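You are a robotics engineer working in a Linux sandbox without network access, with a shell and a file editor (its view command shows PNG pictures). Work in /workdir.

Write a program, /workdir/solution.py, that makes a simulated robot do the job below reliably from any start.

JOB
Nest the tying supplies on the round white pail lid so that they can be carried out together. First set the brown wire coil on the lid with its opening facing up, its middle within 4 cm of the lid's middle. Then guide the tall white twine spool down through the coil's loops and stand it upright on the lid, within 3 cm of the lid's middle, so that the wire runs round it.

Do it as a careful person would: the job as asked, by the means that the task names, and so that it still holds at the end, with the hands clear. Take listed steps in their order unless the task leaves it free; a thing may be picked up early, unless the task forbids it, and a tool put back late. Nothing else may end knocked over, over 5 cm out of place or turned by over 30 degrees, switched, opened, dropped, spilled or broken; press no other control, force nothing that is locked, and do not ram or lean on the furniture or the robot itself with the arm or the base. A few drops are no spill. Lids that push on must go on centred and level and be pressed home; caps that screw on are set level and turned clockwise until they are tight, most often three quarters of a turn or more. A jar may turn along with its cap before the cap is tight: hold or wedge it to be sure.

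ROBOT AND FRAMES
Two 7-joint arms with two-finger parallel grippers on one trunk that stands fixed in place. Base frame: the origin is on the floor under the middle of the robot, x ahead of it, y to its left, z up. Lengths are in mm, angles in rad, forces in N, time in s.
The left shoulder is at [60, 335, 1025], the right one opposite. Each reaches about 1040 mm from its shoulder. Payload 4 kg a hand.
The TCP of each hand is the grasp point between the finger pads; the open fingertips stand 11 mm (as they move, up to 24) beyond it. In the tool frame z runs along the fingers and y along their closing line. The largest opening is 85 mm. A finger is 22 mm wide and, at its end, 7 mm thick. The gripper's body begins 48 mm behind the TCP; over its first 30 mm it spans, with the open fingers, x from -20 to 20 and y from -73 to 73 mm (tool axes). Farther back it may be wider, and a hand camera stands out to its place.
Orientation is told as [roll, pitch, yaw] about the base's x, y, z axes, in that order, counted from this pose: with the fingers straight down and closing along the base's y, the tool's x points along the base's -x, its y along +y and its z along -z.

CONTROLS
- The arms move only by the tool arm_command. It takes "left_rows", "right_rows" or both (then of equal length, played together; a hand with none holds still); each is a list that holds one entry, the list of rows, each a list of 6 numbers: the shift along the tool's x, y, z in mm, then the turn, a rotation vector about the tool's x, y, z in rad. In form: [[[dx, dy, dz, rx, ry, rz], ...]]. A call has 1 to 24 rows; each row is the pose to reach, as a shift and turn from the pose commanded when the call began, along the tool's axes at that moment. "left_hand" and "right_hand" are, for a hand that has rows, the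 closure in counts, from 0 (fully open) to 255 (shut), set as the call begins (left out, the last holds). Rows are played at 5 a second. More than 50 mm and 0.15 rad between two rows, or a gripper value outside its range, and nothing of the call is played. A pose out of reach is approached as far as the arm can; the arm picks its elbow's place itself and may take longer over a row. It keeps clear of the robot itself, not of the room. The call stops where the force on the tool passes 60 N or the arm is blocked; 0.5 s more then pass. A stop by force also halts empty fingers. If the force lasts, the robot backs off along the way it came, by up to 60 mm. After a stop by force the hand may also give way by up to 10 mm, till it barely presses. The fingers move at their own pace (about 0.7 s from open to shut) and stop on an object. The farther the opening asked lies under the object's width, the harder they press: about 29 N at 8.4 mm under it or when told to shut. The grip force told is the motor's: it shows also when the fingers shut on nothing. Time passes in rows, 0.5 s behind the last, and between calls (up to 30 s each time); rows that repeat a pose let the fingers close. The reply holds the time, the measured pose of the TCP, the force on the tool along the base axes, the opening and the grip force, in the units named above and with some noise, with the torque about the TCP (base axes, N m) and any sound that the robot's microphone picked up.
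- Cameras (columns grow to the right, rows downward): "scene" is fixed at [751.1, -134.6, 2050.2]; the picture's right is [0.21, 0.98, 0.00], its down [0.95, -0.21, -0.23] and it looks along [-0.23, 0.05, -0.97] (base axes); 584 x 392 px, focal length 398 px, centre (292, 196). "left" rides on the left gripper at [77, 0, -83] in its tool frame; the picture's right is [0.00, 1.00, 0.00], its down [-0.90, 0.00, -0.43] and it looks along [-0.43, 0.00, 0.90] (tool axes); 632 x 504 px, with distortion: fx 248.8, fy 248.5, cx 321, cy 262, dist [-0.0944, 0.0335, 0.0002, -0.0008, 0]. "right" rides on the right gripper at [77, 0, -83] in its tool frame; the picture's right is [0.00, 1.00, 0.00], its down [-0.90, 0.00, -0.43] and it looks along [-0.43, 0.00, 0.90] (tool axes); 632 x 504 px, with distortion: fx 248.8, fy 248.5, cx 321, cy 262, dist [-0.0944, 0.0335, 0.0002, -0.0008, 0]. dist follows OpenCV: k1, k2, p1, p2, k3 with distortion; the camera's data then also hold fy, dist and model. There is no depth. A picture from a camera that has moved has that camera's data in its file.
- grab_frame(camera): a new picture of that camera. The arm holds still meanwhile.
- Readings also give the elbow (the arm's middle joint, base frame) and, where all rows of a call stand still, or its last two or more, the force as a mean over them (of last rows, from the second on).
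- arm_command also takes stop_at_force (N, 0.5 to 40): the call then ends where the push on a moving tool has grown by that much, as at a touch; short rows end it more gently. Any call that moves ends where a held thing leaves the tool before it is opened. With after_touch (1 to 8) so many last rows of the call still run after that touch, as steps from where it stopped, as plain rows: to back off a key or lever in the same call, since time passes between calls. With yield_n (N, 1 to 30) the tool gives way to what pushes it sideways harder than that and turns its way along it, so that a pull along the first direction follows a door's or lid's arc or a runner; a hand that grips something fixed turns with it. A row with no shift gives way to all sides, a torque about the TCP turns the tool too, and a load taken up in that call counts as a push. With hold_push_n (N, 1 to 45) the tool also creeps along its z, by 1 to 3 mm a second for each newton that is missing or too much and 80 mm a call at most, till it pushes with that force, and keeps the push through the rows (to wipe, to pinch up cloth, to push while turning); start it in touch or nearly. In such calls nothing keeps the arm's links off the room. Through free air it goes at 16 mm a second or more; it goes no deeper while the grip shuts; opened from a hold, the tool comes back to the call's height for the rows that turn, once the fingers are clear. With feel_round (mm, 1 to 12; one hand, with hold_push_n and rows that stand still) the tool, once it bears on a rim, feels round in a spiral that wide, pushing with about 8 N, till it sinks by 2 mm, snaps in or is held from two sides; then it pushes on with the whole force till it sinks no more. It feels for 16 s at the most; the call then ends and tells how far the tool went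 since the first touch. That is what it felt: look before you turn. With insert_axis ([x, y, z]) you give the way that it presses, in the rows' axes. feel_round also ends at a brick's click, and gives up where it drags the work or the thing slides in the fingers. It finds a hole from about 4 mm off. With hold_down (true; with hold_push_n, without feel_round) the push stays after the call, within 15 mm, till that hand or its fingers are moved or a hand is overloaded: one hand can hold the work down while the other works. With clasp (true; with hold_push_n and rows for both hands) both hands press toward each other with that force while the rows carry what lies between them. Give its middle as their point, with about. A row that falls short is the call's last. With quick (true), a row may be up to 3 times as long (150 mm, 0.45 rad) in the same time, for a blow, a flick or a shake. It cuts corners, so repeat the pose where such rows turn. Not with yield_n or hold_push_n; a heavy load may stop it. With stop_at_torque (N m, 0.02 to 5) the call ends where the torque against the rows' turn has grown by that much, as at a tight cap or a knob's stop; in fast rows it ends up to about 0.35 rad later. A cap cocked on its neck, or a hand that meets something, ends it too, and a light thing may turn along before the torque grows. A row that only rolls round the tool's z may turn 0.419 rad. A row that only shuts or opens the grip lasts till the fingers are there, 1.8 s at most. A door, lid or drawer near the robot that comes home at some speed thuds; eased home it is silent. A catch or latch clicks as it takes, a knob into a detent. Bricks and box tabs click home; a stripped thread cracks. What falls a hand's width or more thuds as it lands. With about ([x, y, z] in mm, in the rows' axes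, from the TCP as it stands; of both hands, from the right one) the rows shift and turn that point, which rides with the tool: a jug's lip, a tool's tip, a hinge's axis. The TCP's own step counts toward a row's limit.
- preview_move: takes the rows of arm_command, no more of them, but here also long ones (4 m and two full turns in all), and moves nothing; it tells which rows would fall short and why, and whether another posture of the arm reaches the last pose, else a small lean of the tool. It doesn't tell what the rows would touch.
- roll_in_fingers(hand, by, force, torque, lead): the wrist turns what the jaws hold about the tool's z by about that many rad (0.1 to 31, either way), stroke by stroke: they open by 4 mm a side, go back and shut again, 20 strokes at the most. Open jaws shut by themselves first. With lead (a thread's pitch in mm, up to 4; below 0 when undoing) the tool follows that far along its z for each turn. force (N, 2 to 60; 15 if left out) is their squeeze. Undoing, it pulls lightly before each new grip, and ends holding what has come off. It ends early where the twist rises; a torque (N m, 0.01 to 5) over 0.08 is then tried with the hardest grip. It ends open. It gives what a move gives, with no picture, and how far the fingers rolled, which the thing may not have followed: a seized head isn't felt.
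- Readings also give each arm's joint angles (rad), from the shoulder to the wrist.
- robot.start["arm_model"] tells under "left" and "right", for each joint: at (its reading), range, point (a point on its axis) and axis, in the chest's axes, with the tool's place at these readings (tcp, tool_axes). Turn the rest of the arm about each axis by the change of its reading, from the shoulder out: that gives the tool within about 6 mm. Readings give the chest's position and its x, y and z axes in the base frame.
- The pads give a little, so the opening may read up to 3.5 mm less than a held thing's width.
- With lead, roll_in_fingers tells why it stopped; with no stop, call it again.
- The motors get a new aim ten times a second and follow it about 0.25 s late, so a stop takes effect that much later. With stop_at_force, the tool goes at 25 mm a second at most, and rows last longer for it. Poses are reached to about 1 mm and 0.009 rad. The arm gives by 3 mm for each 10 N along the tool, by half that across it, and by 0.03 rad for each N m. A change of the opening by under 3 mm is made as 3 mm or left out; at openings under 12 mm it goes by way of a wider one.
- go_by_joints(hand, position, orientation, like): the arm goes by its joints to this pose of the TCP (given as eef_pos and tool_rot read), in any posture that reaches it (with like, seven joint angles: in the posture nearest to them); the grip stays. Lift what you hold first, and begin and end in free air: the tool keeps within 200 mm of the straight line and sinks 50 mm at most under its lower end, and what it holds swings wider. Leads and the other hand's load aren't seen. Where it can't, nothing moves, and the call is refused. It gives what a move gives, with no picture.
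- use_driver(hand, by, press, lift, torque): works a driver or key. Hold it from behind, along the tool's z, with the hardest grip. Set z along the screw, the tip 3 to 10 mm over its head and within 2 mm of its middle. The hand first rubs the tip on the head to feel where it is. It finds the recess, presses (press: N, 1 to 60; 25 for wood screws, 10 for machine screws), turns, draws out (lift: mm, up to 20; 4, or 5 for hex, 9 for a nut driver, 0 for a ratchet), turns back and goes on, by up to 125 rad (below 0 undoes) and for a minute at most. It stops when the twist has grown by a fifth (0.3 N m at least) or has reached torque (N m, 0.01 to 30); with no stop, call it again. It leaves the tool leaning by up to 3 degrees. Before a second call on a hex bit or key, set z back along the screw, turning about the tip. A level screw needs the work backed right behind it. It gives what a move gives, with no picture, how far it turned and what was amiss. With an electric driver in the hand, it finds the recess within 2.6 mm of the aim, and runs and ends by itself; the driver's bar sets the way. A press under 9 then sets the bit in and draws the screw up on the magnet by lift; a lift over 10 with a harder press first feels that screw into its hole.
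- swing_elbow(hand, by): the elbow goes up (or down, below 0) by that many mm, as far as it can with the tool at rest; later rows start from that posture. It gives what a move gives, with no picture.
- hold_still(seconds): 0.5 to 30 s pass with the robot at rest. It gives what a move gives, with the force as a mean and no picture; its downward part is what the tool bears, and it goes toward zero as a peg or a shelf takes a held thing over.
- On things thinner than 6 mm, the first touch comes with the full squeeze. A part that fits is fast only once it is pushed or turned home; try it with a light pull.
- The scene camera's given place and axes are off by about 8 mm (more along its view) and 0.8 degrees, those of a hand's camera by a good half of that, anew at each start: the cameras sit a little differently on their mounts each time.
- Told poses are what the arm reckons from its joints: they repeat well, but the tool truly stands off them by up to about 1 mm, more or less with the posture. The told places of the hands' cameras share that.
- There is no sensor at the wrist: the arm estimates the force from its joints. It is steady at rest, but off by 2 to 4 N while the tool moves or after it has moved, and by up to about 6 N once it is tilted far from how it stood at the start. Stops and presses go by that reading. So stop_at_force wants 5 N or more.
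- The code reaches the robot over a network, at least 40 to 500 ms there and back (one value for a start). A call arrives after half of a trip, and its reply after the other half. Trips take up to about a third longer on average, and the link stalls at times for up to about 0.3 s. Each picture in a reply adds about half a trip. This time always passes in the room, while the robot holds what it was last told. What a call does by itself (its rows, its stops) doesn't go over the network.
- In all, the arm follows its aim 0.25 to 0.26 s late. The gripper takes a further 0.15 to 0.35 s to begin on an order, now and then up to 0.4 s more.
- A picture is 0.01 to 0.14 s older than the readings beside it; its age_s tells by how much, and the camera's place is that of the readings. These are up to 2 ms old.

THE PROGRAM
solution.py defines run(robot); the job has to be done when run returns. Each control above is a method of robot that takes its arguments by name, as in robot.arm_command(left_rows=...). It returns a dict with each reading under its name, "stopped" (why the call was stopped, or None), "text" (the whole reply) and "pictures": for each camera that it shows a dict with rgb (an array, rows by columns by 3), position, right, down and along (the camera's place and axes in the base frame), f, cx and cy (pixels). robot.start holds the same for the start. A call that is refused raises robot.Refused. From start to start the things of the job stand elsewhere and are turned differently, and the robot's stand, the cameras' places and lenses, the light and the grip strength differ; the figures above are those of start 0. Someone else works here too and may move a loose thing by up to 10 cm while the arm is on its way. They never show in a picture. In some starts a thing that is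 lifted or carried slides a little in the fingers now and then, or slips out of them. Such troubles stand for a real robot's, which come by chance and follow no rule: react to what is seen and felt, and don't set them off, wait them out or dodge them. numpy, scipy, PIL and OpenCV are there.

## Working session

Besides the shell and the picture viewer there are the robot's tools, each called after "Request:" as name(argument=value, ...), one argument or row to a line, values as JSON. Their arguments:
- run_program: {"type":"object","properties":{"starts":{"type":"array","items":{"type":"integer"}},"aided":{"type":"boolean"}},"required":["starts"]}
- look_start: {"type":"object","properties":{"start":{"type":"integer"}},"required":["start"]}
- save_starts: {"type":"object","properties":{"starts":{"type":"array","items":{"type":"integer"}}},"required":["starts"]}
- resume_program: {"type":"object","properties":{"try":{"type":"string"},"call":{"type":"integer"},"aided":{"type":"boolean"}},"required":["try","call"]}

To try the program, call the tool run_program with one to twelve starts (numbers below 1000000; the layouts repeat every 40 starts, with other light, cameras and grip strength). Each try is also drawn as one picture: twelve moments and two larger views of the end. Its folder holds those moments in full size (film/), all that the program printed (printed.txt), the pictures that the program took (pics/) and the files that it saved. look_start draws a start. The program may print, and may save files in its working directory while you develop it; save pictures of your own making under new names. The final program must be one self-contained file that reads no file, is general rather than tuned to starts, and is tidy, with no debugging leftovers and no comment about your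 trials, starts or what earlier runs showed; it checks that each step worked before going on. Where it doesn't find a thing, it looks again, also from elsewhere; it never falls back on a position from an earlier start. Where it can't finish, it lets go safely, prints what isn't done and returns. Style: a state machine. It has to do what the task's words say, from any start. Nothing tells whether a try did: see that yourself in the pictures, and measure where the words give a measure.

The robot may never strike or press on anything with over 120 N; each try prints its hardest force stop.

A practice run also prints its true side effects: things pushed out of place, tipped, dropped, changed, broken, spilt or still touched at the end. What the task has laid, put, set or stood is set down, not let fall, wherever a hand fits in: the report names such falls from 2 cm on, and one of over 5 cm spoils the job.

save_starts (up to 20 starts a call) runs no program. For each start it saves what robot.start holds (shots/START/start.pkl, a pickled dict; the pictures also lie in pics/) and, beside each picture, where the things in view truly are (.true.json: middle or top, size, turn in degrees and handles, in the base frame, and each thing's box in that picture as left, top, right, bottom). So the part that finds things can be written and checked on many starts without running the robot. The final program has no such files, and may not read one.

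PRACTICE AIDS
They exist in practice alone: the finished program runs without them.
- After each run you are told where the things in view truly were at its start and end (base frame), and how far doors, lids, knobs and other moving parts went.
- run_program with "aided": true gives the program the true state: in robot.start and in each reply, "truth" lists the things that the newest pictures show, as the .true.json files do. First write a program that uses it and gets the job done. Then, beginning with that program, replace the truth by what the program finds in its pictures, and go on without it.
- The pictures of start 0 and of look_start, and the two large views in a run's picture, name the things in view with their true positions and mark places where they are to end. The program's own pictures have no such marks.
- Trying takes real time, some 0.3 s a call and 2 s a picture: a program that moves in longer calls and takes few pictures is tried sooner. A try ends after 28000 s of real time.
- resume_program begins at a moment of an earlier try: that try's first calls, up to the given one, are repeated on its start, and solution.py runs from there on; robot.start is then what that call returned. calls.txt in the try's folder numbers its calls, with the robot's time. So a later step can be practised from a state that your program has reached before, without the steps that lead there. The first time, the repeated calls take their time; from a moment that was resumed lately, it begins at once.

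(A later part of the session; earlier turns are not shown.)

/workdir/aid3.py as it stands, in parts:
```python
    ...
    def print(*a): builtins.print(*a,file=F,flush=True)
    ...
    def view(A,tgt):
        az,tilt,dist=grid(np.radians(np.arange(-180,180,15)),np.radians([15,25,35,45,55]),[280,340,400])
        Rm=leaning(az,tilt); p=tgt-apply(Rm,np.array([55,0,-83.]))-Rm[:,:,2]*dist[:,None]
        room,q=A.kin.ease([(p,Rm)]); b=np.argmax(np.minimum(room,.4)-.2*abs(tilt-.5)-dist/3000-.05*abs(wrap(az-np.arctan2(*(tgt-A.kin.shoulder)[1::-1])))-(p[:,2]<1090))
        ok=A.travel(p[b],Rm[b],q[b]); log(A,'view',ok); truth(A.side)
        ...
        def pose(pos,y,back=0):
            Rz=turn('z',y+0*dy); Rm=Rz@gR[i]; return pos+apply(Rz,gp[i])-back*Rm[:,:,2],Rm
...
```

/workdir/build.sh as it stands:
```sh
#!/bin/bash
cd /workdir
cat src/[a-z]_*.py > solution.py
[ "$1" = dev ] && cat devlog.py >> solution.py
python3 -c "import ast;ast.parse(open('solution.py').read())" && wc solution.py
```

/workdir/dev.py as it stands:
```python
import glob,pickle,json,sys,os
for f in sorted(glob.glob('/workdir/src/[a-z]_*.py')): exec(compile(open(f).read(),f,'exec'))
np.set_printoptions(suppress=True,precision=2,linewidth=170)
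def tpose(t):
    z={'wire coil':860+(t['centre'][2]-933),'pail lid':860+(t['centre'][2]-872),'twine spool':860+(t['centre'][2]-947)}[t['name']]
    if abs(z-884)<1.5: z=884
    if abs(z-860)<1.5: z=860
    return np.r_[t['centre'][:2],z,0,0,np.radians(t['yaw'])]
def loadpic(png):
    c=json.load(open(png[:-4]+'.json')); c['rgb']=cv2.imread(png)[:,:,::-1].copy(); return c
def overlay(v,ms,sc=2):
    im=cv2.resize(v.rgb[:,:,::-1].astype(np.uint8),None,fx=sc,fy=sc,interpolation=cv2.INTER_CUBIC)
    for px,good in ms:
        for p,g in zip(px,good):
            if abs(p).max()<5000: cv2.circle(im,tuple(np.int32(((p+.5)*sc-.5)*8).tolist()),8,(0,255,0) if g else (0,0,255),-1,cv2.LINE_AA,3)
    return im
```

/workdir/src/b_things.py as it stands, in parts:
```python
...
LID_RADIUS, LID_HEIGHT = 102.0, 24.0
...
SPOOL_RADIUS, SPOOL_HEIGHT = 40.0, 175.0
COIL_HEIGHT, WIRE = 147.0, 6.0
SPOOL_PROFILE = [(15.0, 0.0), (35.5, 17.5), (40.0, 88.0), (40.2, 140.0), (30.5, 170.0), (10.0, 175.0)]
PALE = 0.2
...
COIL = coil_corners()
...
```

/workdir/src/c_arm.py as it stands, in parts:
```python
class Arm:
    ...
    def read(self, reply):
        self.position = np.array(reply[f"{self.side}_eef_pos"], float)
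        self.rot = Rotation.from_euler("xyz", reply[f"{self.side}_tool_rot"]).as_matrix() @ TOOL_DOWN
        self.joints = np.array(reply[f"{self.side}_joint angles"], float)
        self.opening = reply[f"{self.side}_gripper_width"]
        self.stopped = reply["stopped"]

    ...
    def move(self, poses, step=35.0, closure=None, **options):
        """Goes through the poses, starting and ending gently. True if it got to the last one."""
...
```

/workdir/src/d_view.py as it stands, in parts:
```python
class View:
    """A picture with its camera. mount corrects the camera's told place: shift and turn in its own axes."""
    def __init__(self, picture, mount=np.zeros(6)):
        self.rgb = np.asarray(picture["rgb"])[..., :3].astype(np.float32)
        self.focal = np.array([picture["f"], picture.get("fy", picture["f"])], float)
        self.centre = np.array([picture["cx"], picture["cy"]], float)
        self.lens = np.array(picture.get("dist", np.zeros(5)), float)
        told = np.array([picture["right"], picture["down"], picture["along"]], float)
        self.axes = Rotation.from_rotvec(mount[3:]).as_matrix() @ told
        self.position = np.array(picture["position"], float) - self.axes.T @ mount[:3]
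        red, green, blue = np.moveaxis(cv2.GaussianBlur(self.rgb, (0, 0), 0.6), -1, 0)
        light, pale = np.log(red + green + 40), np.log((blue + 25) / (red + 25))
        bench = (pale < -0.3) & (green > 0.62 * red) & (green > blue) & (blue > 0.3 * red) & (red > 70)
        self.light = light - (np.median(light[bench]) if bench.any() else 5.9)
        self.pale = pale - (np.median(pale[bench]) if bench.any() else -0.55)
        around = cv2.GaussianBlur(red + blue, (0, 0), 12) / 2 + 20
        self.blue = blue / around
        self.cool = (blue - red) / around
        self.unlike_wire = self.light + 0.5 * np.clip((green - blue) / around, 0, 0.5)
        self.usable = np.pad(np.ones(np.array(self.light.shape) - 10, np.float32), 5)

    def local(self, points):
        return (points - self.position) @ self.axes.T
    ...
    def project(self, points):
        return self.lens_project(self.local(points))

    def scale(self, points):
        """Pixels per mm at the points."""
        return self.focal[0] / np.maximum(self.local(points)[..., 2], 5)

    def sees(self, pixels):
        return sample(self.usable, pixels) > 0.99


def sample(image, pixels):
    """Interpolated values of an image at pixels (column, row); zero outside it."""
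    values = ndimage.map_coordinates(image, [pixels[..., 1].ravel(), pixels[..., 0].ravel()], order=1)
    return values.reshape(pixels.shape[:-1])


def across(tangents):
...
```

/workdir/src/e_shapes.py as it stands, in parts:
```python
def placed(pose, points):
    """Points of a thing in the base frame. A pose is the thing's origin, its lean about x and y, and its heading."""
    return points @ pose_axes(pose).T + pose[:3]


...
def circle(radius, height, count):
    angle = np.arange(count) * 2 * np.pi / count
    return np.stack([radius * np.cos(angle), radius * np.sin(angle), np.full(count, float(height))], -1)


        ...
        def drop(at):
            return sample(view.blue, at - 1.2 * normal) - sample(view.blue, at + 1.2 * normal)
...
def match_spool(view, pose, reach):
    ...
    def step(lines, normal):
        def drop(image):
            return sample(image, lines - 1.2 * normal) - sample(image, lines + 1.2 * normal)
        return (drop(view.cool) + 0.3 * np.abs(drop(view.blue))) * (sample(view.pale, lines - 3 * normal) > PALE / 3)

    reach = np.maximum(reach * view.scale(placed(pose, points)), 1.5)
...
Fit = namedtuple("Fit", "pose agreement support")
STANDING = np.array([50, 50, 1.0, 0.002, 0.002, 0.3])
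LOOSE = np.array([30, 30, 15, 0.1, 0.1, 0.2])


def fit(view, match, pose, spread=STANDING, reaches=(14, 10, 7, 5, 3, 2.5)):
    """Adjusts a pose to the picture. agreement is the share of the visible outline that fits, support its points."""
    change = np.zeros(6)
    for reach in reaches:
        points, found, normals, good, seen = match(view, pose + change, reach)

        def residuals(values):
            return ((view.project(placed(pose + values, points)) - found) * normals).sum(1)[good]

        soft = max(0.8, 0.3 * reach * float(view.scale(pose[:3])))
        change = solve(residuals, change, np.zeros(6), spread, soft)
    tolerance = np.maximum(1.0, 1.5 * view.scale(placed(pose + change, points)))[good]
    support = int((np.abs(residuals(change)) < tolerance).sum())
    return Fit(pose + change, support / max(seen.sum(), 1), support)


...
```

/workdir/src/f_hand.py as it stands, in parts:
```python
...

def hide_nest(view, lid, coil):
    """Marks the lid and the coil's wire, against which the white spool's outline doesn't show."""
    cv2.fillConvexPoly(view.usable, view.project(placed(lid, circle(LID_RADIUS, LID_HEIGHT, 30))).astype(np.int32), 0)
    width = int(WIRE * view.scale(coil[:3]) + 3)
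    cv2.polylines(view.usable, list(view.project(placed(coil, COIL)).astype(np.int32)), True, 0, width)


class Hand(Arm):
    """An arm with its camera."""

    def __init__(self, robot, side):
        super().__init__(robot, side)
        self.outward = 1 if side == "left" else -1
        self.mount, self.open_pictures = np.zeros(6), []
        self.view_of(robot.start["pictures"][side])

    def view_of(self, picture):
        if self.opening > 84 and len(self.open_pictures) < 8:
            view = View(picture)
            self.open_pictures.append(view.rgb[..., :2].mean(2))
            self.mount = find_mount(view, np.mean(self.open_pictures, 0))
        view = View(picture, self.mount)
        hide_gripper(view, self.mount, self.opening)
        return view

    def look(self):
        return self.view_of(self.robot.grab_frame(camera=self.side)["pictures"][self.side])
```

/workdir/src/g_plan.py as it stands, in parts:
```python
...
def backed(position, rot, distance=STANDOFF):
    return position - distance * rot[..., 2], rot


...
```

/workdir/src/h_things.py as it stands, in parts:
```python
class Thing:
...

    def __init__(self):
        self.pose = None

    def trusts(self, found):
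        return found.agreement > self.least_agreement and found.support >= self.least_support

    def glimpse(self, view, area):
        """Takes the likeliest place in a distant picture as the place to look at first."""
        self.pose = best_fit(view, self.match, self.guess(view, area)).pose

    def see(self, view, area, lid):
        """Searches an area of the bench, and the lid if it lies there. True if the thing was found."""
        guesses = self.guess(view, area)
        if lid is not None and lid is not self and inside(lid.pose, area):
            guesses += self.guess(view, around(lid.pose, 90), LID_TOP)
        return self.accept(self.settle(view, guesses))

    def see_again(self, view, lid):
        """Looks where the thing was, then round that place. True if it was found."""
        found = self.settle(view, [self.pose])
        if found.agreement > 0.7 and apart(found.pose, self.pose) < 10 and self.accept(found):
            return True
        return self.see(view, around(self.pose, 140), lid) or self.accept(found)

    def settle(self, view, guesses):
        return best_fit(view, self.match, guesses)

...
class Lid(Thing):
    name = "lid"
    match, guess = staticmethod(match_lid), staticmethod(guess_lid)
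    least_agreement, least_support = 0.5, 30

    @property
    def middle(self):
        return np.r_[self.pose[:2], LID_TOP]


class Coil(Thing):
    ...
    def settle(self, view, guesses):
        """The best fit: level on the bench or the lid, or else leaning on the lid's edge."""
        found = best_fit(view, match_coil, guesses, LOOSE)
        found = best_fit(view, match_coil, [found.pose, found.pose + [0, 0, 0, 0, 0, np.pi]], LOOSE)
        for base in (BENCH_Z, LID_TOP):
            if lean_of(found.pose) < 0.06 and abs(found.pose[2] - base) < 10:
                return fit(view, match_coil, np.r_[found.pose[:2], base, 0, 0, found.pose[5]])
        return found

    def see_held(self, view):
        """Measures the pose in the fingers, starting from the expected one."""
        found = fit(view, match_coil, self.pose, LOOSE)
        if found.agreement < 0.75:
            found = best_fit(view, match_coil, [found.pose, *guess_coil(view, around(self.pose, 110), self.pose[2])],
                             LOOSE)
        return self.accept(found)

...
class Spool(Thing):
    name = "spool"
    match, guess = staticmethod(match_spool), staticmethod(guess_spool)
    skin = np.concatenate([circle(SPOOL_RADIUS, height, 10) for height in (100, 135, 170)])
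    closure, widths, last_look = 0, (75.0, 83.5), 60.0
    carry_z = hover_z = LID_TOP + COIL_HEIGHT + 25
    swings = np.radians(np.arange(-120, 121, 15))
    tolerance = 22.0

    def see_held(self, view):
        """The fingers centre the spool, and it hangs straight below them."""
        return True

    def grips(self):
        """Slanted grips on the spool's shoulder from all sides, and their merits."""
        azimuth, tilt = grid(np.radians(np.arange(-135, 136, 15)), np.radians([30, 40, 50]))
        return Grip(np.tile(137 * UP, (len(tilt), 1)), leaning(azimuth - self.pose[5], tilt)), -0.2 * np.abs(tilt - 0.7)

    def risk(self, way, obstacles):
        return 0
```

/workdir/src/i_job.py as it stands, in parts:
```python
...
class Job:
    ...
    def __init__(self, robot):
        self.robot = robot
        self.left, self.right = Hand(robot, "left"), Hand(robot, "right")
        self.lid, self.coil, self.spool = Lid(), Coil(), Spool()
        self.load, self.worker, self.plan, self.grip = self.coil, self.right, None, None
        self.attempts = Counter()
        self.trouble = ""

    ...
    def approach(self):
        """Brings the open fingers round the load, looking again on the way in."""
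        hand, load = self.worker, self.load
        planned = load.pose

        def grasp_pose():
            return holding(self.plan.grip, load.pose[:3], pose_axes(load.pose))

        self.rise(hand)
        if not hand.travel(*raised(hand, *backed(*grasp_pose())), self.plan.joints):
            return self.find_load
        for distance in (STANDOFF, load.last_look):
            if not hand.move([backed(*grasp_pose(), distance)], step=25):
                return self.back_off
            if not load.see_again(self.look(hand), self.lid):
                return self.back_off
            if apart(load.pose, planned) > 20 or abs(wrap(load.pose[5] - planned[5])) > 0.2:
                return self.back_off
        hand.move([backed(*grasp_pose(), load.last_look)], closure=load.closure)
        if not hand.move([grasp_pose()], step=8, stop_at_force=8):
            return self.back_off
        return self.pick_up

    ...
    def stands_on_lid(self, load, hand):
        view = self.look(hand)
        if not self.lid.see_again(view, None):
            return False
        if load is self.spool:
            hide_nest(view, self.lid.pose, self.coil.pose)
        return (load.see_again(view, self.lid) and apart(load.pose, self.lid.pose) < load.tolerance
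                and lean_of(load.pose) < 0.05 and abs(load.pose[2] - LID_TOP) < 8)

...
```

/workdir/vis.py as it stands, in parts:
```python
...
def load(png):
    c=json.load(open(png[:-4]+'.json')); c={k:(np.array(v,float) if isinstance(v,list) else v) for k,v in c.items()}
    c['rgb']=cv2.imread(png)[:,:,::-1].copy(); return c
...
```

View /workdir/a.png

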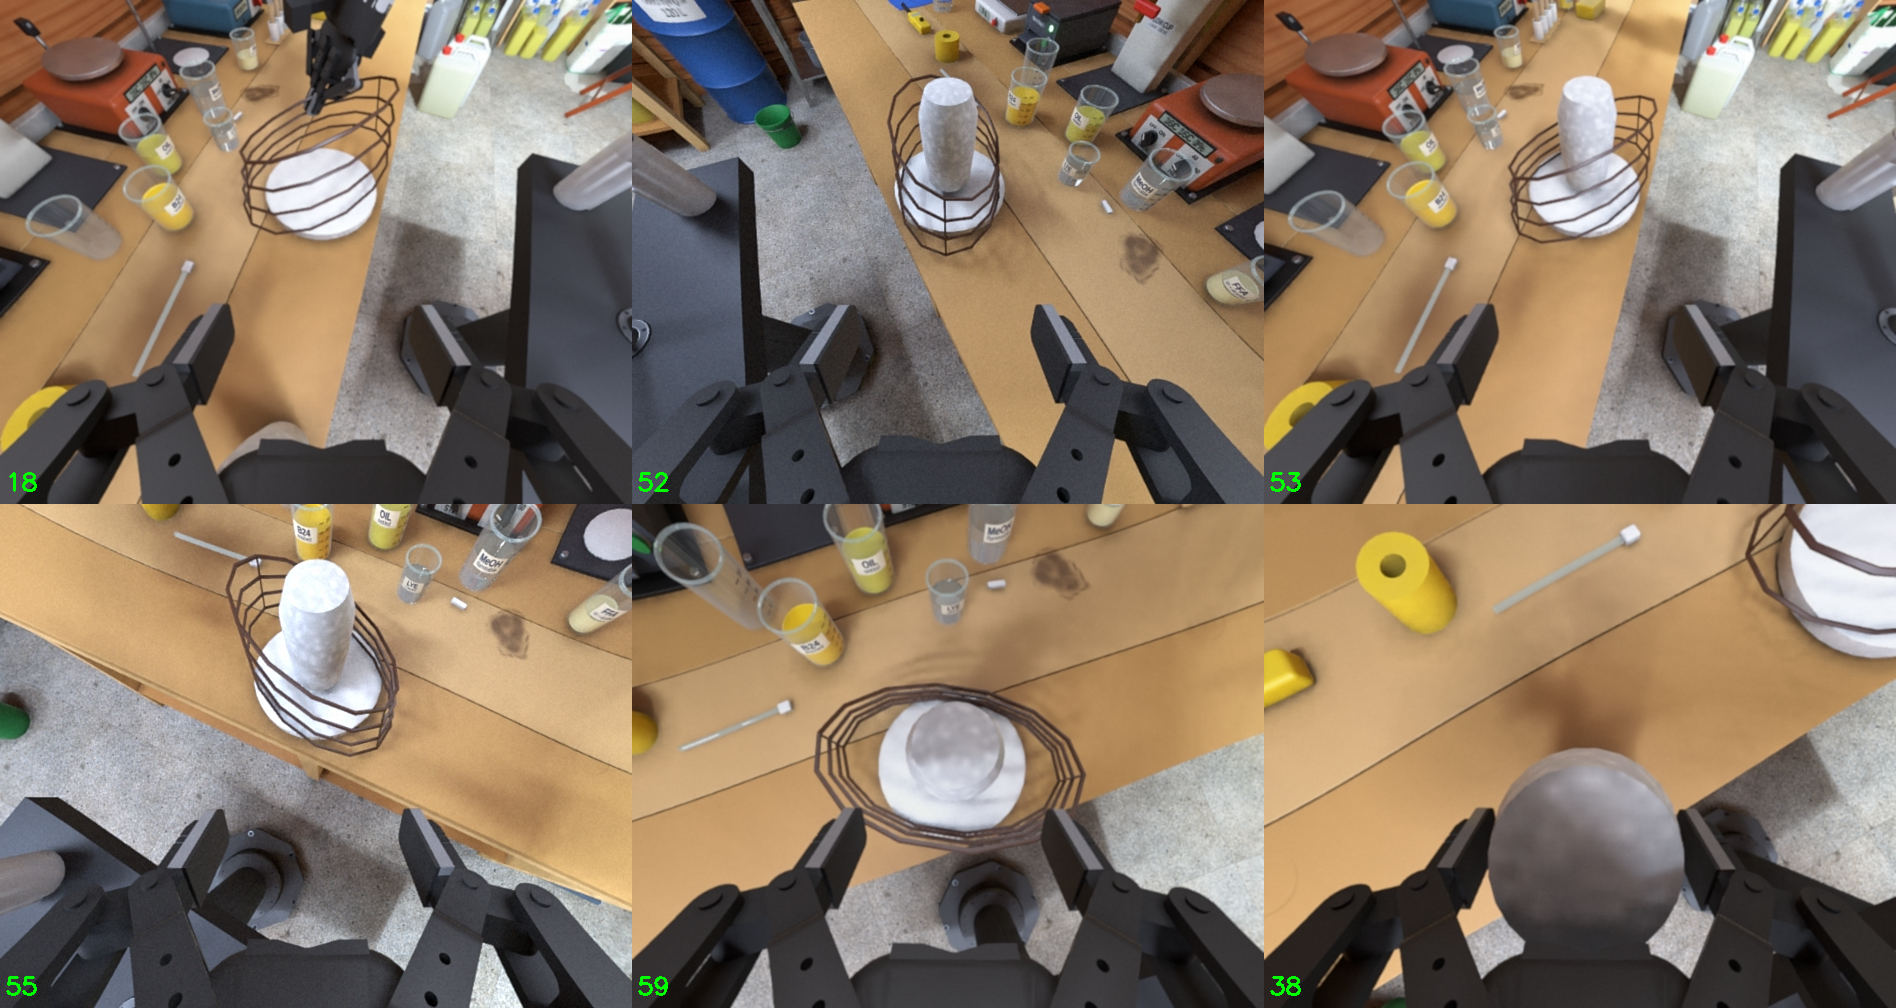

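```bash
cd /workdir && python3 - <<'E'
def sub(f,a,b):
    s=open(f).read(); assert s.count(a)==1,(f,a,s.count(a)); open(f,'w').write(s.replace(a,b))
sub('src/d_view.py','''        self.usable = np.pad(np.ones(np.array(self.light.shape) - 10, np.float32), 5)
''','''        self.usable = np.pad(np.ones(np.array(self.light.shape) - 10, np.float32), 5)
        self.doubtful = np.zeros_like(self.usable)
''')
sub('src/d_view.py','''    def sees(self, pixels):
        return sample(self.usable, pixels) > 0.99
''','''    def sees(self, pixels):
        return sample(self.usable, pixels) > 0.99

    def doubt(self, things):
        """Marks where the things show, so that another thing's outline isn't expected to show there."""
        self.doubtful[:] = 0
        for thing in things:
            if thing.pose is not None:
                thing.draw(self, self.doubtful)
''')
sub('src/e_shapes.py','''    tolerance = np.maximum(1.0, 1.5 * view.scale(placed(pose + change, points)))[good]
    support = int((np.abs(residuals(change)) < tolerance).sum())
    return Fit(pose + change, support / max(seen.sum(), 1), support)
''','''    points = placed(pose + change, points)
    misses = np.abs(((view.project(points) - found) * normals).sum(1))
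    fitting = good & (misses < np.maximum(1.0, 1.5 * view.scale(points)))
    expected = fitting | (seen & (sample(view.doubtful, view.project(points)) == 0))
    return Fit(pose + change, fitting.sum() / max(expected.sum(), 1), fitting.sum())
''')
sub('src/e_shapes.py','''        return (drop(view.cool) + 0.3 * np.abs(drop(view.blue))) * (sample(view.pale, lines - 3 * normal) > PALE / 3)
''','''        on_white = (sample(view.pale, lines + 3 * normal) > PALE) & (sample(view.light, lines + 3 * normal) > -0.2)
        edge = np.where(on_white, np.clip(-2 * drop(view.light), 0, 0.2), drop(view.cool) + 0.3 * np.abs(drop(view.blue)))
        return edge * (sample(view.pale, lines - 3 * normal) > PALE / 3)
''')
s=open('src/f_hand.py').read()
i=s.index('def hide_nest'); j=s.index('class Hand')
open('src/f_hand.py','w').write(s[:i]+s[j:])
sub('src/h_things.py','''    def __init__(self):
        self.pose = None
''','''    def __init__(self):
        self.pose, self.covers = None, []

    def draw(self, view, mask):
        pixels = view.project(placed(self.pose, self.skin))
        if np.abs(pixels).max() < 3000:
            outline = cv2.convexHull(pixels.astype(np.int32))
            cv2.fillConvexPoly(mask, outline, 1)
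            cv2.polylines(mask, [outline], True, 1, 5)
''')
sub('src/h_things.py','''        guesses = self.guess(view, area)
        if lid''','''        view.doubt(self.covers)
        guesses = self.guess(view, area)
        if lid''')
sub('src/h_things.py','''        found = self.settle(view, [self.pose])
''','''        view.doubt(self.covers)
        found = self.settle(view, [self.pose])
''')
sub('src/h_things.py','''        found = fit(view, match_coil, self.pose, LOOSE)
        if found''','''        view.doubt(self.covers)
        found = fit(view, match_coil, self.pose, LOOSE)
        if found''')
sub('src/h_things.py','''    least_agreement, least_support = 0.5, 30
''','''    skin = circle(LID_RADIUS, LID_HEIGHT, 30)
    least_agreement, least_support = 0.6, 30
''')
sub('src/h_things.py','''    def glimpse(self, view, area):
        self.pose = self.guess(view, area)[0]
''','''    def draw(self, view, mask):
        loops = view.project(placed(self.pose, COIL))
        if np.abs(loops).max() < 3000:
            cv2.polylines(mask, list(loops.round().astype(np.int32)), True, 1, int(WIRE * view.scale(self.pose[:3]) + 4))

    def glimpse(self, view, area):
        self.pose = self.guess(view, area)[0]
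''')
sub('src/h_things.py','''np.concatenate([circle(SPOOL_RADIUS, height, 10) for height in (100, 135, 170)])''','''np.concatenate([circle(radius, height, 12) for radius, height in SPOOL_PROFILE[1:]])''')
sub('src/i_job.py','''        if load is self.spool:
            hide_nest(view, self.lid.pose, self.coil.pose)
''','')
sub('src/i_job.py','''        self.load, self.worker''','''        self.lid.covers, self.coil.covers = [self.coil, self.spool], [self.spool]
        self.spool.covers = [self.lid, self.coil]
        self.load, self.worker''')
E
cat > ev4.py <<'E'
exec(open('dev.py').read())
def mk(r):
    v=View(r['pic'],r['mount']); v.usable=r['usable'].astype(np.float32)
    L,C,S=Lid(),Coil(),Spool(); L.covers=[C,S]; C.covers=[S]; S.covers=[L,C]
    for t in (L,C,S):
        t.pose=tpose(r['truth'][t.name]) if t.name in r['truth'] else r['poses'][t.name]
    return v,L,C,S
if __name__=='__main__':
  TR={r['n']:r for r in pickle.load(open(f'runs/{sys.argv[1]}/tr.pkl','rb'))}
  for n in map(int,sys.argv[2:]):
    v,*ts=mk(TR[n]); out=[]
    for t in ts:
        v.doubt(t.covers); f=t.settle(v,[t.pose+[3,-4,0,0,0,0]]); out.append(f"{t.name} {f.pose[:3]-t.pose[:3]} a{f.agreement:.2f} s{f.support}")
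    print(n,*out)
E
python3 ev4.py 009_start0 13 18 38 41 43 52 53 55 59
```

```text
13 lid [ 3. -4.  0.] a0.00 s0 coil [-0.79  1.84  0.29] a0.89 s17 spool [ 3. -4.  0.] a0.00 s0
18 lid [ 0.91 -1.26  0.15] a0.99 s72 coil [ 1.77 -3.61  1.39] a0.99 s141 spool [ 1.23 -0.46  0.  ] a1.00 s6
38 lid [ 7.64  2.57 -0.02] a0.45 s10 coil [ 0.75 -3.64  0.1 ] a0.93 s25 spool [ 0.24 -0.24 -0.22] a0.98 s43
41 lid [-1.42 -0.79  0.07] a0.98 s63 coil [0.28 1.71 1.13] a0.98 s143 spool [ 3. -4.  0.] a0.00 s0
43 lid [-1.32 -1.32  0.76] a0.30 s13 coil [0.26 1.64 1.1 ] a0.96 s131 spool [-0.92 -2.81  0.07] a0.84 s16
52 lid [-1.42 -1.04  0.04] a0.92 s45 coil [0.23 1.73 0.99] a0.96 s97 spool [1.63 4.6  0.43] a1.00 s60
53 lid [ 1.53 -1.17 -0.03] a0.96 s48 coil [ 1.65 -2.07  0.37] a0.99 s123 spool [ 2.3  -4.48  0.23] a1.00 s71
55 lid [-1.82  0.9   0.09] a1.00 s56 coil [0.65 2.   0.6 ] a0.98 s103 spool [1.37 2.2  0.82] a1.00 s74
59 lid [ 0.97 -0.8   0.11] a1.00 s62 coil [ 0.85 -0.17 -0.34] a1.00 s32 spool [ 0.95 -0.36  0.35] a1.00 s62
```

```bash
cd /workdir && cat > ed.py <<'E'
def sub(f,a,b,n=1):
    f='/workdir/src/'+f if not f.startswith('/') else f
    s=open(f).read(); assert s.count(a)==n,(f,a,s.count(a)); open(f,'w').write(s.replace(a,b))
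E
python3 - <<'E'
from ed import sub
sub('e_shapes.py','''STANDING = np.array([50, 50, 1.0, 0.002, 0.002, 0.3])
''','''# How freely a fit may change each number of a pose.
SLIDING = np.array([50, 50, 1.0, 0.002, 0.002, 0.001])
TURNING = np.array([50, 50, 1.0, 0.002, 0.002, 0.3])
''')
sub('e_shapes.py','spread=STANDING','spread=SLIDING',2)
sub('h_things.py','base, 0, 0, found.pose[5]])','base, 0, 0, found.pose[5]], TURNING)')
sub('i_job.py','''        hand.move([backed(*grasp_pose(), load.last_look)], closure=load.closure)
''','''        hand.move([backed(*grasp_pose(), load.last_look)], closure=load.closure)
''')
E
python3 ev4.py 009_start0 43 52 59; ./build.sh dev
```

```text
43 lid [-1.86 -2.6   1.78] a1.00 s64 coil [0.26 1.64 1.1 ] a0.96 s131 spool [-0.73 -2.55 -0.06] a0.89 s17
52 lid [-1.98 -2.55  1.47] a1.00 s54 coil [0.23 1.73 0.99] a0.96 s97 spool [1.34 3.9  0.9 ] a1.00 s62
59 lid [ 0.69 -0.69  0.28] a1.00 s63 coil [ 0.85 -0.17 -0.34] a1.00 s32 spool [ 1.4  -0.42 -2.53] a1.00 s63
 1170  6310 53749 solution.py
```

Request:
run_program(
  starts=[1,2,3,4,5,6,7,8,9,10,11,13],
  aided=true,
)

```text
start 1: the program ran to its end; ended at 117 s after 51 calls; force stops 0; side effects: none; picture: runs/010_start1/film.png
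truly, at the start (base frame, mm): wire coil middle [631.0, -417.0, 933.0], turned -32.0 degrees; pail lid middle [600.0, 112.0, 872.0], turned 91.0 degrees; twine spool middle [658.0, 391.0, 947.0], turned 105.0 degrees
truly, at the end (base frame, mm): wire coil middle [600.0, 116.0, 957.0], turned 72.0 degrees; pail lid middle [600.0, 112.0, 872.0], turned 91.0 degrees; twine spool middle [603.0, 107.0, 971.0], turned 105.0 degrees; glass stirring rod middle [777.0, 336.0, 864.0], turned -178.0 degrees; tag roll middle [822.0, 488.0, 885.0], turned 180.0 degrees; lye beaker middle [842.0, -32.0, 895.0], turned -90.0 degrees
truly, parts that move: stirrer hotplate stir switch turns from 0 (shut) to 70 (open) degrees: 0 at the start, 0 to 0 on the way, 0 at the end; stirrer hotplate heat dial turns from 0 (shut) to 140 (open) degrees: 0 at the start, 0 to 0 on the way, 0 at the end; flow cup cock turns from 0 (shut) to 90 (open) degrees: -0 at the start, -0 to -0 on the way, -0 at the end; acidity meter switch slides from 0 (shut) to 12 (open) mm: -0 at the start, -0 to -0 on the way, -0 at the end; bench scale tare key slides from 0 (shut) to 5 (open) mm: -0 at the start, -0 to -0 on the way, -0 at the end
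Done: the coil lies on the lid and the spool stands inside it.

start 2: the program ran to its end; ended at 121 s after 51 calls; force stops 0; side effects: none; picture: runs/010_start2/film.png
truly, at the start (base frame, mm): wire coil middle [694.0, -447.0, 933.0], turned -114.0 degrees; pail lid middle [560.0, 5.0, 872.0], turned 58.0 degrees; twine spool middle [462.0, 472.0, 947.0], turned 13.0 degrees
truly, at the end (base frame, mm): wire coil middle [560.0, 7.0, 957.0], turned -99.0 degrees; pail lid middle [560.0, 5.0, 872.0], turned 58.0 degrees; twine spool middle [561.0, 4.0, 971.0], turned 28.0 degrees; glass stirring rod middle [694.0, 332.0, 864.0], turned -171.0 degrees; tag roll middle [722.0, 488.0, 885.0], turned -173.0 degrees; fuel beaker middle [788.0, 174.0, 908.0], turned -83.0 degrees
truly, parts that move: acidity meter switch slides from 0 (shut) to 12 (open) mm: -0 at the start, -0 to -0 on the way, -0 at the end; stirrer hotplate stir switch turns from 0 (shut) to 70 (open) degrees: 0 at the start, 0 to 0 on the way, 0 at the end
Done: the coil lies on the lid and the spool stands inside it.

start 3: the program ran to its end; ended at 110 s after 51 calls; force stops 0; side effects: none; picture: runs/010_start3/film.png
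truly, at the start (base frame, mm): wire coil middle [738.0, -463.0, 933.0], turned -55.0 degrees; pail lid middle [711.0, 45.0, 872.0], turned -159.0 degrees; twine spool middle [636.0, 476.0, 947.0], turned -113.0 degrees
truly, at the end (base frame, mm): wire coil middle [713.0, 46.0, 957.0], turned 65.0 degrees; pail lid middle [711.0, 45.0, 872.0], turned -159.0 degrees; twine spool middle [711.0, 41.0, 971.0], turned -113.0 degrees; glass stirring rod middle [820.0, 308.0, 864.0], turned -176.0 degrees; tag roll middle [859.0, 463.0, 885.0], turned -178.0 degrees; fuel beaker middle [903.0, 144.0, 908.0], turned -88.0 degrees; lye beaker middle [901.0, -56.0, 895.0], turned -88.0 degrees; magnetic stir bar middle [925.0, -145.0, 864.0], turned -98.0 degrees
truly, parts that move: stirrer hotplate heat dial turns from 0 (shut) to 140 (open) degrees: 0 at the start, 0 to 0 on the way, 0 at the end; stirrer hotplate stir switch turns from 0 (shut) to 70 (open) degrees: 0 at the start, 0 to 0 on the way, 0 at the end; flow cup cock turns from 0 (shut) to 90 (open) degrees: -0 at the start, -0 to -0 on the way, -0 at the end; acidity meter switch slides from 0 (shut) to 12 (open) mm: -0 at the start, -0 to -0 on the way, -0 at the end; bench scale tare key slides from 0 (shut) to 5 (open) mm: -0 at the start, -0 to -0 on the way, -0 at the end
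Done: the coil lies on the lid and the spool stands inside it.

start 4: the program ran to its end; ended at 115 s after 49 calls; force stops 0; side effects: none; picture: runs/010_start4/film.png
truly, at the start (base frame, mm): wire coil middle [483.0, -446.0, 933.0], turned -143.0 degrees; pail lid middle [524.0, -3.0, 872.0], turned 57.0 degrees; twine spool middle [568.0, 405.0, 947.0], turned -119.0 degrees; glass stirring rod middle [673.0, 235.0, 864.0], turned 176.0 degrees; fuel beaker middle [731.0, 61.0, 908.0], turned -96.0 degrees
truly, at the end (base frame, mm): wire coil middle [522.0, -1.0, 957.0], turned -114.0 degrees; pail lid middle [524.0, -3.0, 872.0], turned 57.0 degrees; twine spool middle [523.0, -6.0, 971.0], turned -96.0 degrees; glass stirring rod middle [673.0, 235.0, 864.0], turned 176.0 degrees; lye beaker middle [701.0, -137.0, 895.0], turned -96.0 degrees; magnetic stir bar middle [711.0, -229.0, 864.0], turned -106.0 degrees; tag roll middle [733.0, 382.0, 885.0], turned 174.0 degrees; methanol beaker middle [780.0, -246.0, 908.0], turned -96.0 degrees; fuel beaker middle [731.0, 61.0, 908.0], turned -96.0 degrees
truly, parts that move: acidity meter switch slides from 0 (shut) to 12 (open) mm: -0 at the start, -0 to -0 on the way, -0 at the end; bench scale tare key slides from 0 (shut) to 5 (open) mm: -0 at the start, -0 to -0 on the way, -0 at the end; label printer print key slides from 0 (shut) to 5 (open) mm: -0 at the start, -0 to -0 on the way, -0 at the end; stirrer hotplate stir switch turns from 0 (shut) to 70 (open) degrees: 0 at the start, 0 to 0 on the way, 0 at the end; flow cup cock turns from 0 (shut) to 90 (open) degrees: -0 at the start, -0 to -0 on the way, -0 at the end
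Done: the coil lies on the lid and the spool stands inside it.

start 5: the program ran to its end; ended at 114 s after 52 calls; force stops 0; side effects: none; picture: runs/010_start5/film.png
truly, at the start (base frame, mm): wire coil middle [466.0, -408.0, 933.0], turned 125.0 degrees; pail lid middle [410.0, -24.0, 872.0], turned -166.0 degrees; twine spool middle [432.0, 308.0, 947.0], turned 10.0 degrees; lye beaker middle [638.0, -133.0, 895.0], turned -90.0 degrees; magnetic stir bar middle [657.0, -223.0, 864.0], turned -100.0 degrees; methanol beaker middle [727.0, -234.0, 908.0], turned -90.0 degrees; glass stirring rod middle [574.0, 234.0, 864.0], turned -178.0 degrees; fuel beaker middle [648.0, 67.0, 908.0], turned -90.0 degrees; oil beaker middle [738.0, -44.0, 908.0], turned -90.0 degrees
truly, at the end (base frame, mm): wire coil middle [408.0, -20.0, 957.0], turned 110.0 degrees; pail lid middle [410.0, -23.0, 872.0], turned -166.0 degrees; twine spool middle [408.0, -24.0, 971.0], turned -35.0 degrees; glass stirring rod middle [574.0, 234.0, 864.0], turned -178.0 degrees; tag roll middle [619.0, 387.0, 885.0], turned 180.0 degrees; lye beaker middle [638.0, -133.0, 895.0], turned -90.0 degrees; magnetic stir bar middle [657.0, -223.0, 864.0], turned -100.0 degrees
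truly, parts that move: stirrer hotplate heat dial turns from 0 (shut) to 140 (open) degrees: 0 at the start, 0 to 0 on the way, 0 at the end; stirrer hotplate stir switch turns from 0 (shut) to 70 (open) degrees: 0 at the start, 0 to 0 on the way, 0 at the end; burette stopcock turns from 0 (shut) to 90 (open) degrees: -0 at the start, -0 to -0 on the way, -0 at the end; flow cup cock turns from 0 (shut) to 90 (open) degrees: -0 at the start, -0 to -0 on the way, -0 at the end; label printer print key slides from 0 (shut) to 5 (open) mm: -0 at the start, -0 to -0 on the way, -0 at the end; acidity meter switch slides from 0 (shut) to 12 (open) mm: -0 at the start, -0 to -0 on the way, -0 at the end
Done: the coil lies on the lid and the spool stands inside it.

start 6: the program ran to its end; ended at 149 s after 74 calls; force stops 0; side effects: none; picture: runs/010_start6/film.png
truly, at the start (base frame, mm): wire coil middle [418.0, -441.0, 933.0], turned -144.0 degrees; pail lid middle [426.0, 35.0, 872.0], turned -105.0 degrees; twine spool middle [423.0, 510.0, 947.0], turned -110.0 degrees; glass stirring rod middle [610.0, 268.0, 864.0], turned 178.0 degrees; fuel beaker middle [672.0, 95.0, 908.0], turned -94.0 degrees; lye beaker middle [648.0, -103.0, 895.0], turned -94.0 degrees; tag roll middle [666.0, 417.0, 885.0], turned 176.0 degrees; magnetic stir bar middle [661.0, -195.0, 864.0], turned -104.0 degrees
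truly, at the end (base frame, mm): wire coil middle [427.0, 36.0, 957.0], turned -114.0 degrees; pail lid middle [426.0, 35.0, 872.0], turned -105.0 degrees; twine spool middle [431.0, 34.0, 971.0], turned -110.0 degrees; glass stirring rod middle [610.0, 268.0, 864.0], turned 178.0 degrees; lye beaker middle [648.0, -103.0, 895.0], turned -94.0 degrees; tag roll middle [666.0, 417.0, 885.0], turned 176.0 degrees; magnetic stir bar middle [661.0, -195.0, 864.0], turned -104.0 degrees
truly, parts that move: stirrer hotplate heat dial turns from 0 (shut) to 140 (open) degrees: 0 at the start, 0 to 0 on the way, 0 at the end; stirrer hotplate stir switch turns from 0 (shut) to 70 (open) degrees: 0 at the start, 0 to 0 on the way, 0 at the end; burette stopcock turns from 0 (shut) to 90 (open) degrees: -0 at the start, -0 to -0 on the way, -0 at the end; flow cup cock turns from 0 (shut) to 90 (open) degrees: -0 at the start, -0 to -0 on the way, -0 at the end; tube spinner switch turns from 0 (shut) to 70 (open) degrees: 0 at the start, 0 to 0 on the way, 0 at the end; acidity meter switch slides from 0 (shut) to 12 (open) mm: -0 at the start, -0 to -0 on the way, -0 at the end
Done: the coil lies on the lid and the spool stands inside it.

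start 7: the program ran to its end; ended at 120 s after 51 calls; force stops 0; side effects: none; picture: runs/010_start7/film.png
truly, at the start (base frame, mm): wire coil middle [460.0, -533.0, 933.0], turned 23.0 degrees; pail lid middle [403.0, -38.0, 872.0], turned 163.0 degrees; twine spool middle [375.0, 289.0, 947.0], turned 98.0 degrees; glass stirring rod middle [582.0, 199.0, 864.0], turned 180.0 degrees; fuel beaker middle [649.0, 29.0, 908.0], turned -92.0 degrees; catch beaker middle [753.0, 114.0, 908.0], turned -92.0 degrees; lye beaker middle [631.0, -170.0, 895.0], turned -92.0 degrees; tag roll middle [633.0, 350.0, 885.0], turned 178.0 degrees; oil beaker middle [734.0, -85.0, 908.0], turned -92.0 degrees; magnetic stir bar middle [647.0, -261.0, 864.0], turned -102.0 degrees; methanol beaker middle [716.0, -274.0, 908.0], turned -92.0 degrees; flow cup cock middle [880.0, 3.0, 1028.0], turned to -0.0 degrees (shut 0.0, open 90.0)
truly, at the end (base frame, mm): wire coil middle [404.0, -34.0, 957.0], turned 68.0 degrees; pail lid middle [403.0, -38.0, 872.0], turned 163.0 degrees; twine spool middle [401.0, -43.0, 971.0], turned 143.0 degrees; glass stirring rod middle [582.0, 199.0, 864.0], turned 180.0 degrees; tag roll middle [633.0, 350.0, 885.0], turned 178.0 degrees; lye beaker middle [631.0, -170.0, 895.0], turned -92.0 degrees; magnetic stir bar middle [647.0, -261.0, 864.0], turned -102.0 degrees
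truly, parts that move: flow cup cock turns from 0 (shut) to 90 (open) degrees: -0 at the start, -0 to -0 on the way, -0 at the end; tube spinner switch turns from 0 (shut) to 70 (open) degrees: 0 at the start, 0 to 0 on the way, 0 at the end; stirrer hotplate stir switch turns from 0 (shut) to 70 (open) degrees: 0 at the start, 0 to 0 on the way, 0 at the end; stirrer hotplate heat dial turns from 0 (shut) to 140 (open) degrees: 0 at the start, 0 to 0 on the way, 0 at the end; acidity meter switch slides from 0 (shut) to 12 (open) mm: -0 at the start, -0 to -0 on the way, -0 at the end
Done: the coil lies on the lid and the spool stands inside it.

start 8: the program ran to its end; ended at 115 s after 49 calls; force stops 0; side effects: none; picture: runs/010_start8/film.png
truly, at the start (base frame, mm): wire coil middle [480.0, -267.0, 933.0], turned 70.0 degrees; pail lid middle [427.0, 227.0, 872.0], turned -84.0 degrees; twine spool middle [662.0, 405.0, 947.0], turned 48.0 degrees; glass stirring rod middle [570.0, 366.0, 864.0], turned -172.0 degrees; lye beaker middle [672.0, 7.0, 895.0], turned -84.0 degrees; fuel beaker middle [661.0, 207.0, 908.0], turned -84.0 degrees
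truly, at the end (base frame, mm): wire coil middle [427.0, 230.0, 956.0], turned 70.0 degrees; pail lid middle [427.0, 227.0, 872.0], turned -84.0 degrees; twine spool middle [426.0, 223.0, 971.0], turned 48.0 degrees; tag roll middle [599.0, 522.0, 885.0], turned -174.0 degrees; glass stirring rod middle [570.0, 366.0, 864.0], turned -172.0 degrees; lye beaker middle [672.0, 7.0, 895.0], turned -84.0 degrees; acidity meter middle [573.0, 770.0, 871.0], turned -174.0 degrees
truly, parts that move: acidity meter switch slides from 0 (shut) to 12 (open) mm: -0 at the start, -0 to -0 on the way, -0 at the end; burette stopcock turns from 0 (shut) to 90 (open) degrees: -0 at the start, -0 to -0 on the way, -0 at the end; stirrer hotplate heat dial turns from 0 (shut) to 140 (open) degrees: 0 at the start, 0 to 0 on the way, 0 at the end; stirrer hotplate stir switch turns from 0 (shut) to 70 (open) degrees: 0 at the start, 0 to 0 on the way, 0 at the end; flow cup cock turns from 0 (shut) to 90 (open) degrees: -0 at the start, -0 to -0 on the way, -0 at the end; label printer print key slides from 0 (shut) to 5 (open) mm: -0 at the start, -0 to -0 on the way, -0 at the end; bench scale tare key slides from 0 (shut) to 5 (open) mm: -0 at the start, -0 to -0 on the way, -0 at the end; label printer lid turns from 0 (shut) to 95 (open) degrees: -0 at the start, -0 to -0 on the way, -0 at the end
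Done: the coil lies on the lid and the spool stands inside it.

start 9: the program ran to its end; ended at 122 s after 51 calls; force stops 0; side effects: none; picture: runs/010_start9/film.png
truly, at the start (base frame, mm): wire coil middle [491.0, -344.0, 933.0], turned -80.0 degrees; pail lid middle [479.0, 18.0, 872.0], turned -150.0 degrees; twine spool middle [615.0, 436.0, 947.0], turned 143.0 degrees; lye beaker middle [694.0, -189.0, 895.0], turned -96.0 degrees; magnetic stir bar middle [704.0, -281.0, 864.0], turned -106.0 degrees; fuel beaker middle [725.0, 9.0, 908.0], turned -96.0 degrees; methanol beaker middle [773.0, -298.0, 908.0], turned -96.0 degrees; oil beaker middle [803.0, -110.0, 908.0], turned -96.0 degrees
truly, at the end (base frame, mm): wire coil middle [480.0, 17.0, 956.0], turned -80.0 degrees; pail lid middle [479.0, 18.0, 872.0], turned -150.0 degrees; twine spool middle [479.0, 18.0, 971.0], turned 138.0 degrees; lye beaker middle [694.0, -189.0, 895.0], turned -96.0 degrees; glass stirring rod middle [668.0, 183.0, 864.0], turned 176.0 degrees; magnetic stir bar middle [704.0, -281.0, 864.0], turned -106.0 degrees; tag roll middle [728.0, 330.0, 885.0], turned 174.0 degrees
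truly, parts that move: acidity meter switch slides from 0 (shut) to 12 (open) mm: -0 at the start, -0 to -0 on the way, -0 at the end; bench scale tare key slides from 0 (shut) to 5 (open) mm: -0 at the start, -0 to -0 on the way, -0 at the end; label printer print key slides from 0 (shut) to 5 (open) mm: -0 at the start, -0 to -0 on the way, -0 at the end
Done: the coil lies on the lid and the spool stands inside it.

start 10: the program ran to its end; ended at 157 s after 84 calls; force stops 0; side effects: none; picture: runs/010_start10/film.png
truly, at the start (base frame, mm): wire coil middle [525.0, -434.0, 933.0], turned 108.0 degrees; pail lid middle [396.0, 38.0, 872.0], turned -17.0 degrees; twine spool middle [492.0, 462.0, 947.0], turned -3.0 degrees; glass stirring rod middle [565.0, 261.0, 864.0], turned -176.0 degrees; fuel beaker middle [645.0, 96.0, 908.0], turned -88.0 degrees; lye beaker middle [640.0, -104.0, 895.0], turned -88.0 degrees; magnetic stir bar middle [663.0, -194.0, 864.0], turned -98.0 degrees; tag roll middle [605.0, 415.0, 885.0], turned -178.0 degrees; methanol beaker middle [733.0, -202.0, 908.0], turned -88.0 degrees; catch beaker middle [742.0, 189.0, 908.0], turned -88.0 degrees; oil beaker middle [738.0, -11.0, 908.0], turned -88.0 degrees
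truly, at the end (base frame, mm): wire coil middle [415.0, 53.0, 957.0], turned 107.0 degrees; pail lid middle [416.0, 50.0, 872.0], turned -20.0 degrees; twine spool middle [412.0, 46.0, 971.0], turned -75.0 degrees; glass stirring rod middle [565.0, 261.0, 864.0], turned -176.0 degrees; tag roll middle [605.0, 415.0, 885.0], turned -178.0 degrees; lye beaker middle [640.0, -104.0, 895.0], turned -88.0 degrees; magnetic stir bar middle [663.0, -194.0, 864.0], turned -98.0 degrees
truly, parts that move: stirrer hotplate heat dial turns from 0 (shut) to 140 (open) degrees: 0 at the start, 0 to 0 on the way, 0 at the end; tube spinner switch turns from 0 (shut) to 70 (open) degrees: 0 at the start, 0 to 0 on the way, 0 at the end; stirrer hotplate stir switch turns from 0 (shut) to 70 (open) degrees: 0 at the start, 0 to 0 on the way, 0 at the end; flow cup cock turns from 0 (shut) to 90 (open) degrees: -0 at the start, -0 to -0 on the way, -0 at the end; label printer print key slides from 0 (shut) to 5 (open) mm: -0 at the start, -0 to -0 on the way, -0 at the end; acidity meter switch slides from 0 (shut) to 12 (open) mm: -0 at the start, -0 to -0 on the way, -0 at the end; bench scale tare key slides from 0 (shut) to 5 (open) mm: -0 at the start, -0 to -0 on the way, -0 at the end
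Done: the coil lies on the lid and the spool stands inside it.

start 11: the program ran to its end; ended at 134 s after 51 calls; force stops 0; side effects: none; picture: runs/010_start11/film.png
truly, at the start (base frame, mm): wire coil middle [575.0, -488.0, 933.0], turned -35.0 degrees; pail lid middle [507.0, -52.0, 872.0], turned 10.0 degrees; twine spool middle [398.0, 305.0, 947.0], turned 140.0 degrees; glass stirring rod middle [585.0, 283.0, 864.0], turned -173.0 degrees; fuel beaker middle [675.0, 123.0, 908.0], turned -85.0 degrees
truly, at the end (base frame, mm): wire coil middle [507.0, -49.0, 957.0], turned -66.0 degrees; pail lid middle [507.0, -52.0, 872.0], turned 10.0 degrees; twine spool middle [508.0, -57.0, 971.0], turned 95.0 degrees; glass stirring rod middle [585.0, 283.0, 864.0], turned -173.0 degrees; fuel beaker middle [675.0, 123.0, 908.0], turned -85.0 degrees; tag roll middle [615.0, 439.0, 885.0], turned -175.0 degrees; catch beaker middle [766.0, 222.0, 908.0], turned -85.0 degrees; magnetic stir bar middle [711.0, -165.0, 864.0], turned -95.0 degrees; lye beaker middle [683.0, -77.0, 895.0], turned -85.0 degrees
truly, parts that move: tube spinner switch turns from 0 (shut) to 70 (open) degrees: 0 at the start, 0 to 0 on the way, 0 at the end; stirrer hotplate stir switch turns from 0 (shut) to 70 (open) degrees: 0 at the start, 0 to 0 on the way, 0 at the end; acidity meter switch slides from 0 (shut) to 12 (open) mm: -0 at the start, -0 to -0 on the way, -0 at the end; stirrer hotplate heat dial turns from 0 (shut) to 140 (open) degrees: 0 at the start, 0 to 0 on the way, 0 at the end; flow cup cock turns from 0 (shut) to 90 (open) degrees: -0 at the start, -0 to -0 on the way, -0 at the end
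Done: the coil lies on the lid and the spool stands inside it.

start 13: the program ran to its end; ended at 130 s after 50 calls; force stops 0; side effects: none; picture: runs/010_start13/film.png
truly, at the start (base frame, mm): wire coil middle [419.0, -110.0, 933.0], turned -86.0 degrees; pail lid middle [434.0, 196.0, 872.0], turned -95.0 degrees; twine spool middle [456.0, 463.0, 947.0], turned 76.0 degrees; tag roll middle [599.0, 516.0, 885.0], turned -173.0 degrees; glass stirring rod middle [573.0, 359.0, 864.0], turned -171.0 degrees; acidity meter switch middle [578.0, 692.0, 886.0], slid to -0.0 (shut 0.0, open 12.0); lye beaker middle [681.0, 2.0, 895.0], turned -83.0 degrees; acidity meter middle [570.0, 762.0, 871.0], turned -173.0 degrees; fuel beaker middle [667.0, 202.0, 908.0], turned -83.0 degrees; magnetic stir bar middle [711.0, -85.0, 864.0], turned -93.0 degrees; oil beaker middle [769.0, 103.0, 908.0], turned -83.0 degrees
truly, at the end (base frame, mm): wire coil middle [431.0, 197.0, 956.0], turned -86.0 degrees; pail lid middle [434.0, 196.0, 872.0], turned -95.0 degrees; twine spool middle [435.0, 195.0, 971.0], turned 40.0 degrees; tag roll middle [599.0, 516.0, 885.0], turned -173.0 degrees; glass stirring rod middle [573.0, 359.0, 864.0], turned -171.0 degrees; acidity meter switch middle [578.0, 692.0, 886.0], slid to -0.0 (shut 0.0, open 12.0); lye beaker middle [681.0, 2.0, 895.0], turned -83.0 degrees; acidity meter middle [570.0, 762.0, 871.0], turned -173.0 degrees
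truly, parts that move: acidity meter switch slides from 0 (shut) to 12 (open) mm: -0 at the start, -0 to -0 on the way, -0 at the end; label printer print key slides from 0 (shut) to 5 (open) mm: -0 at the start, -0 to -0 on the way, -0 at the end; bench scale tare key slides from 0 (shut) to 5 (open) mm: -0 at the start, -0 to -0 on the way, -0 at the end
Done: the coil lies on the lid and the spool stands inside it.
```

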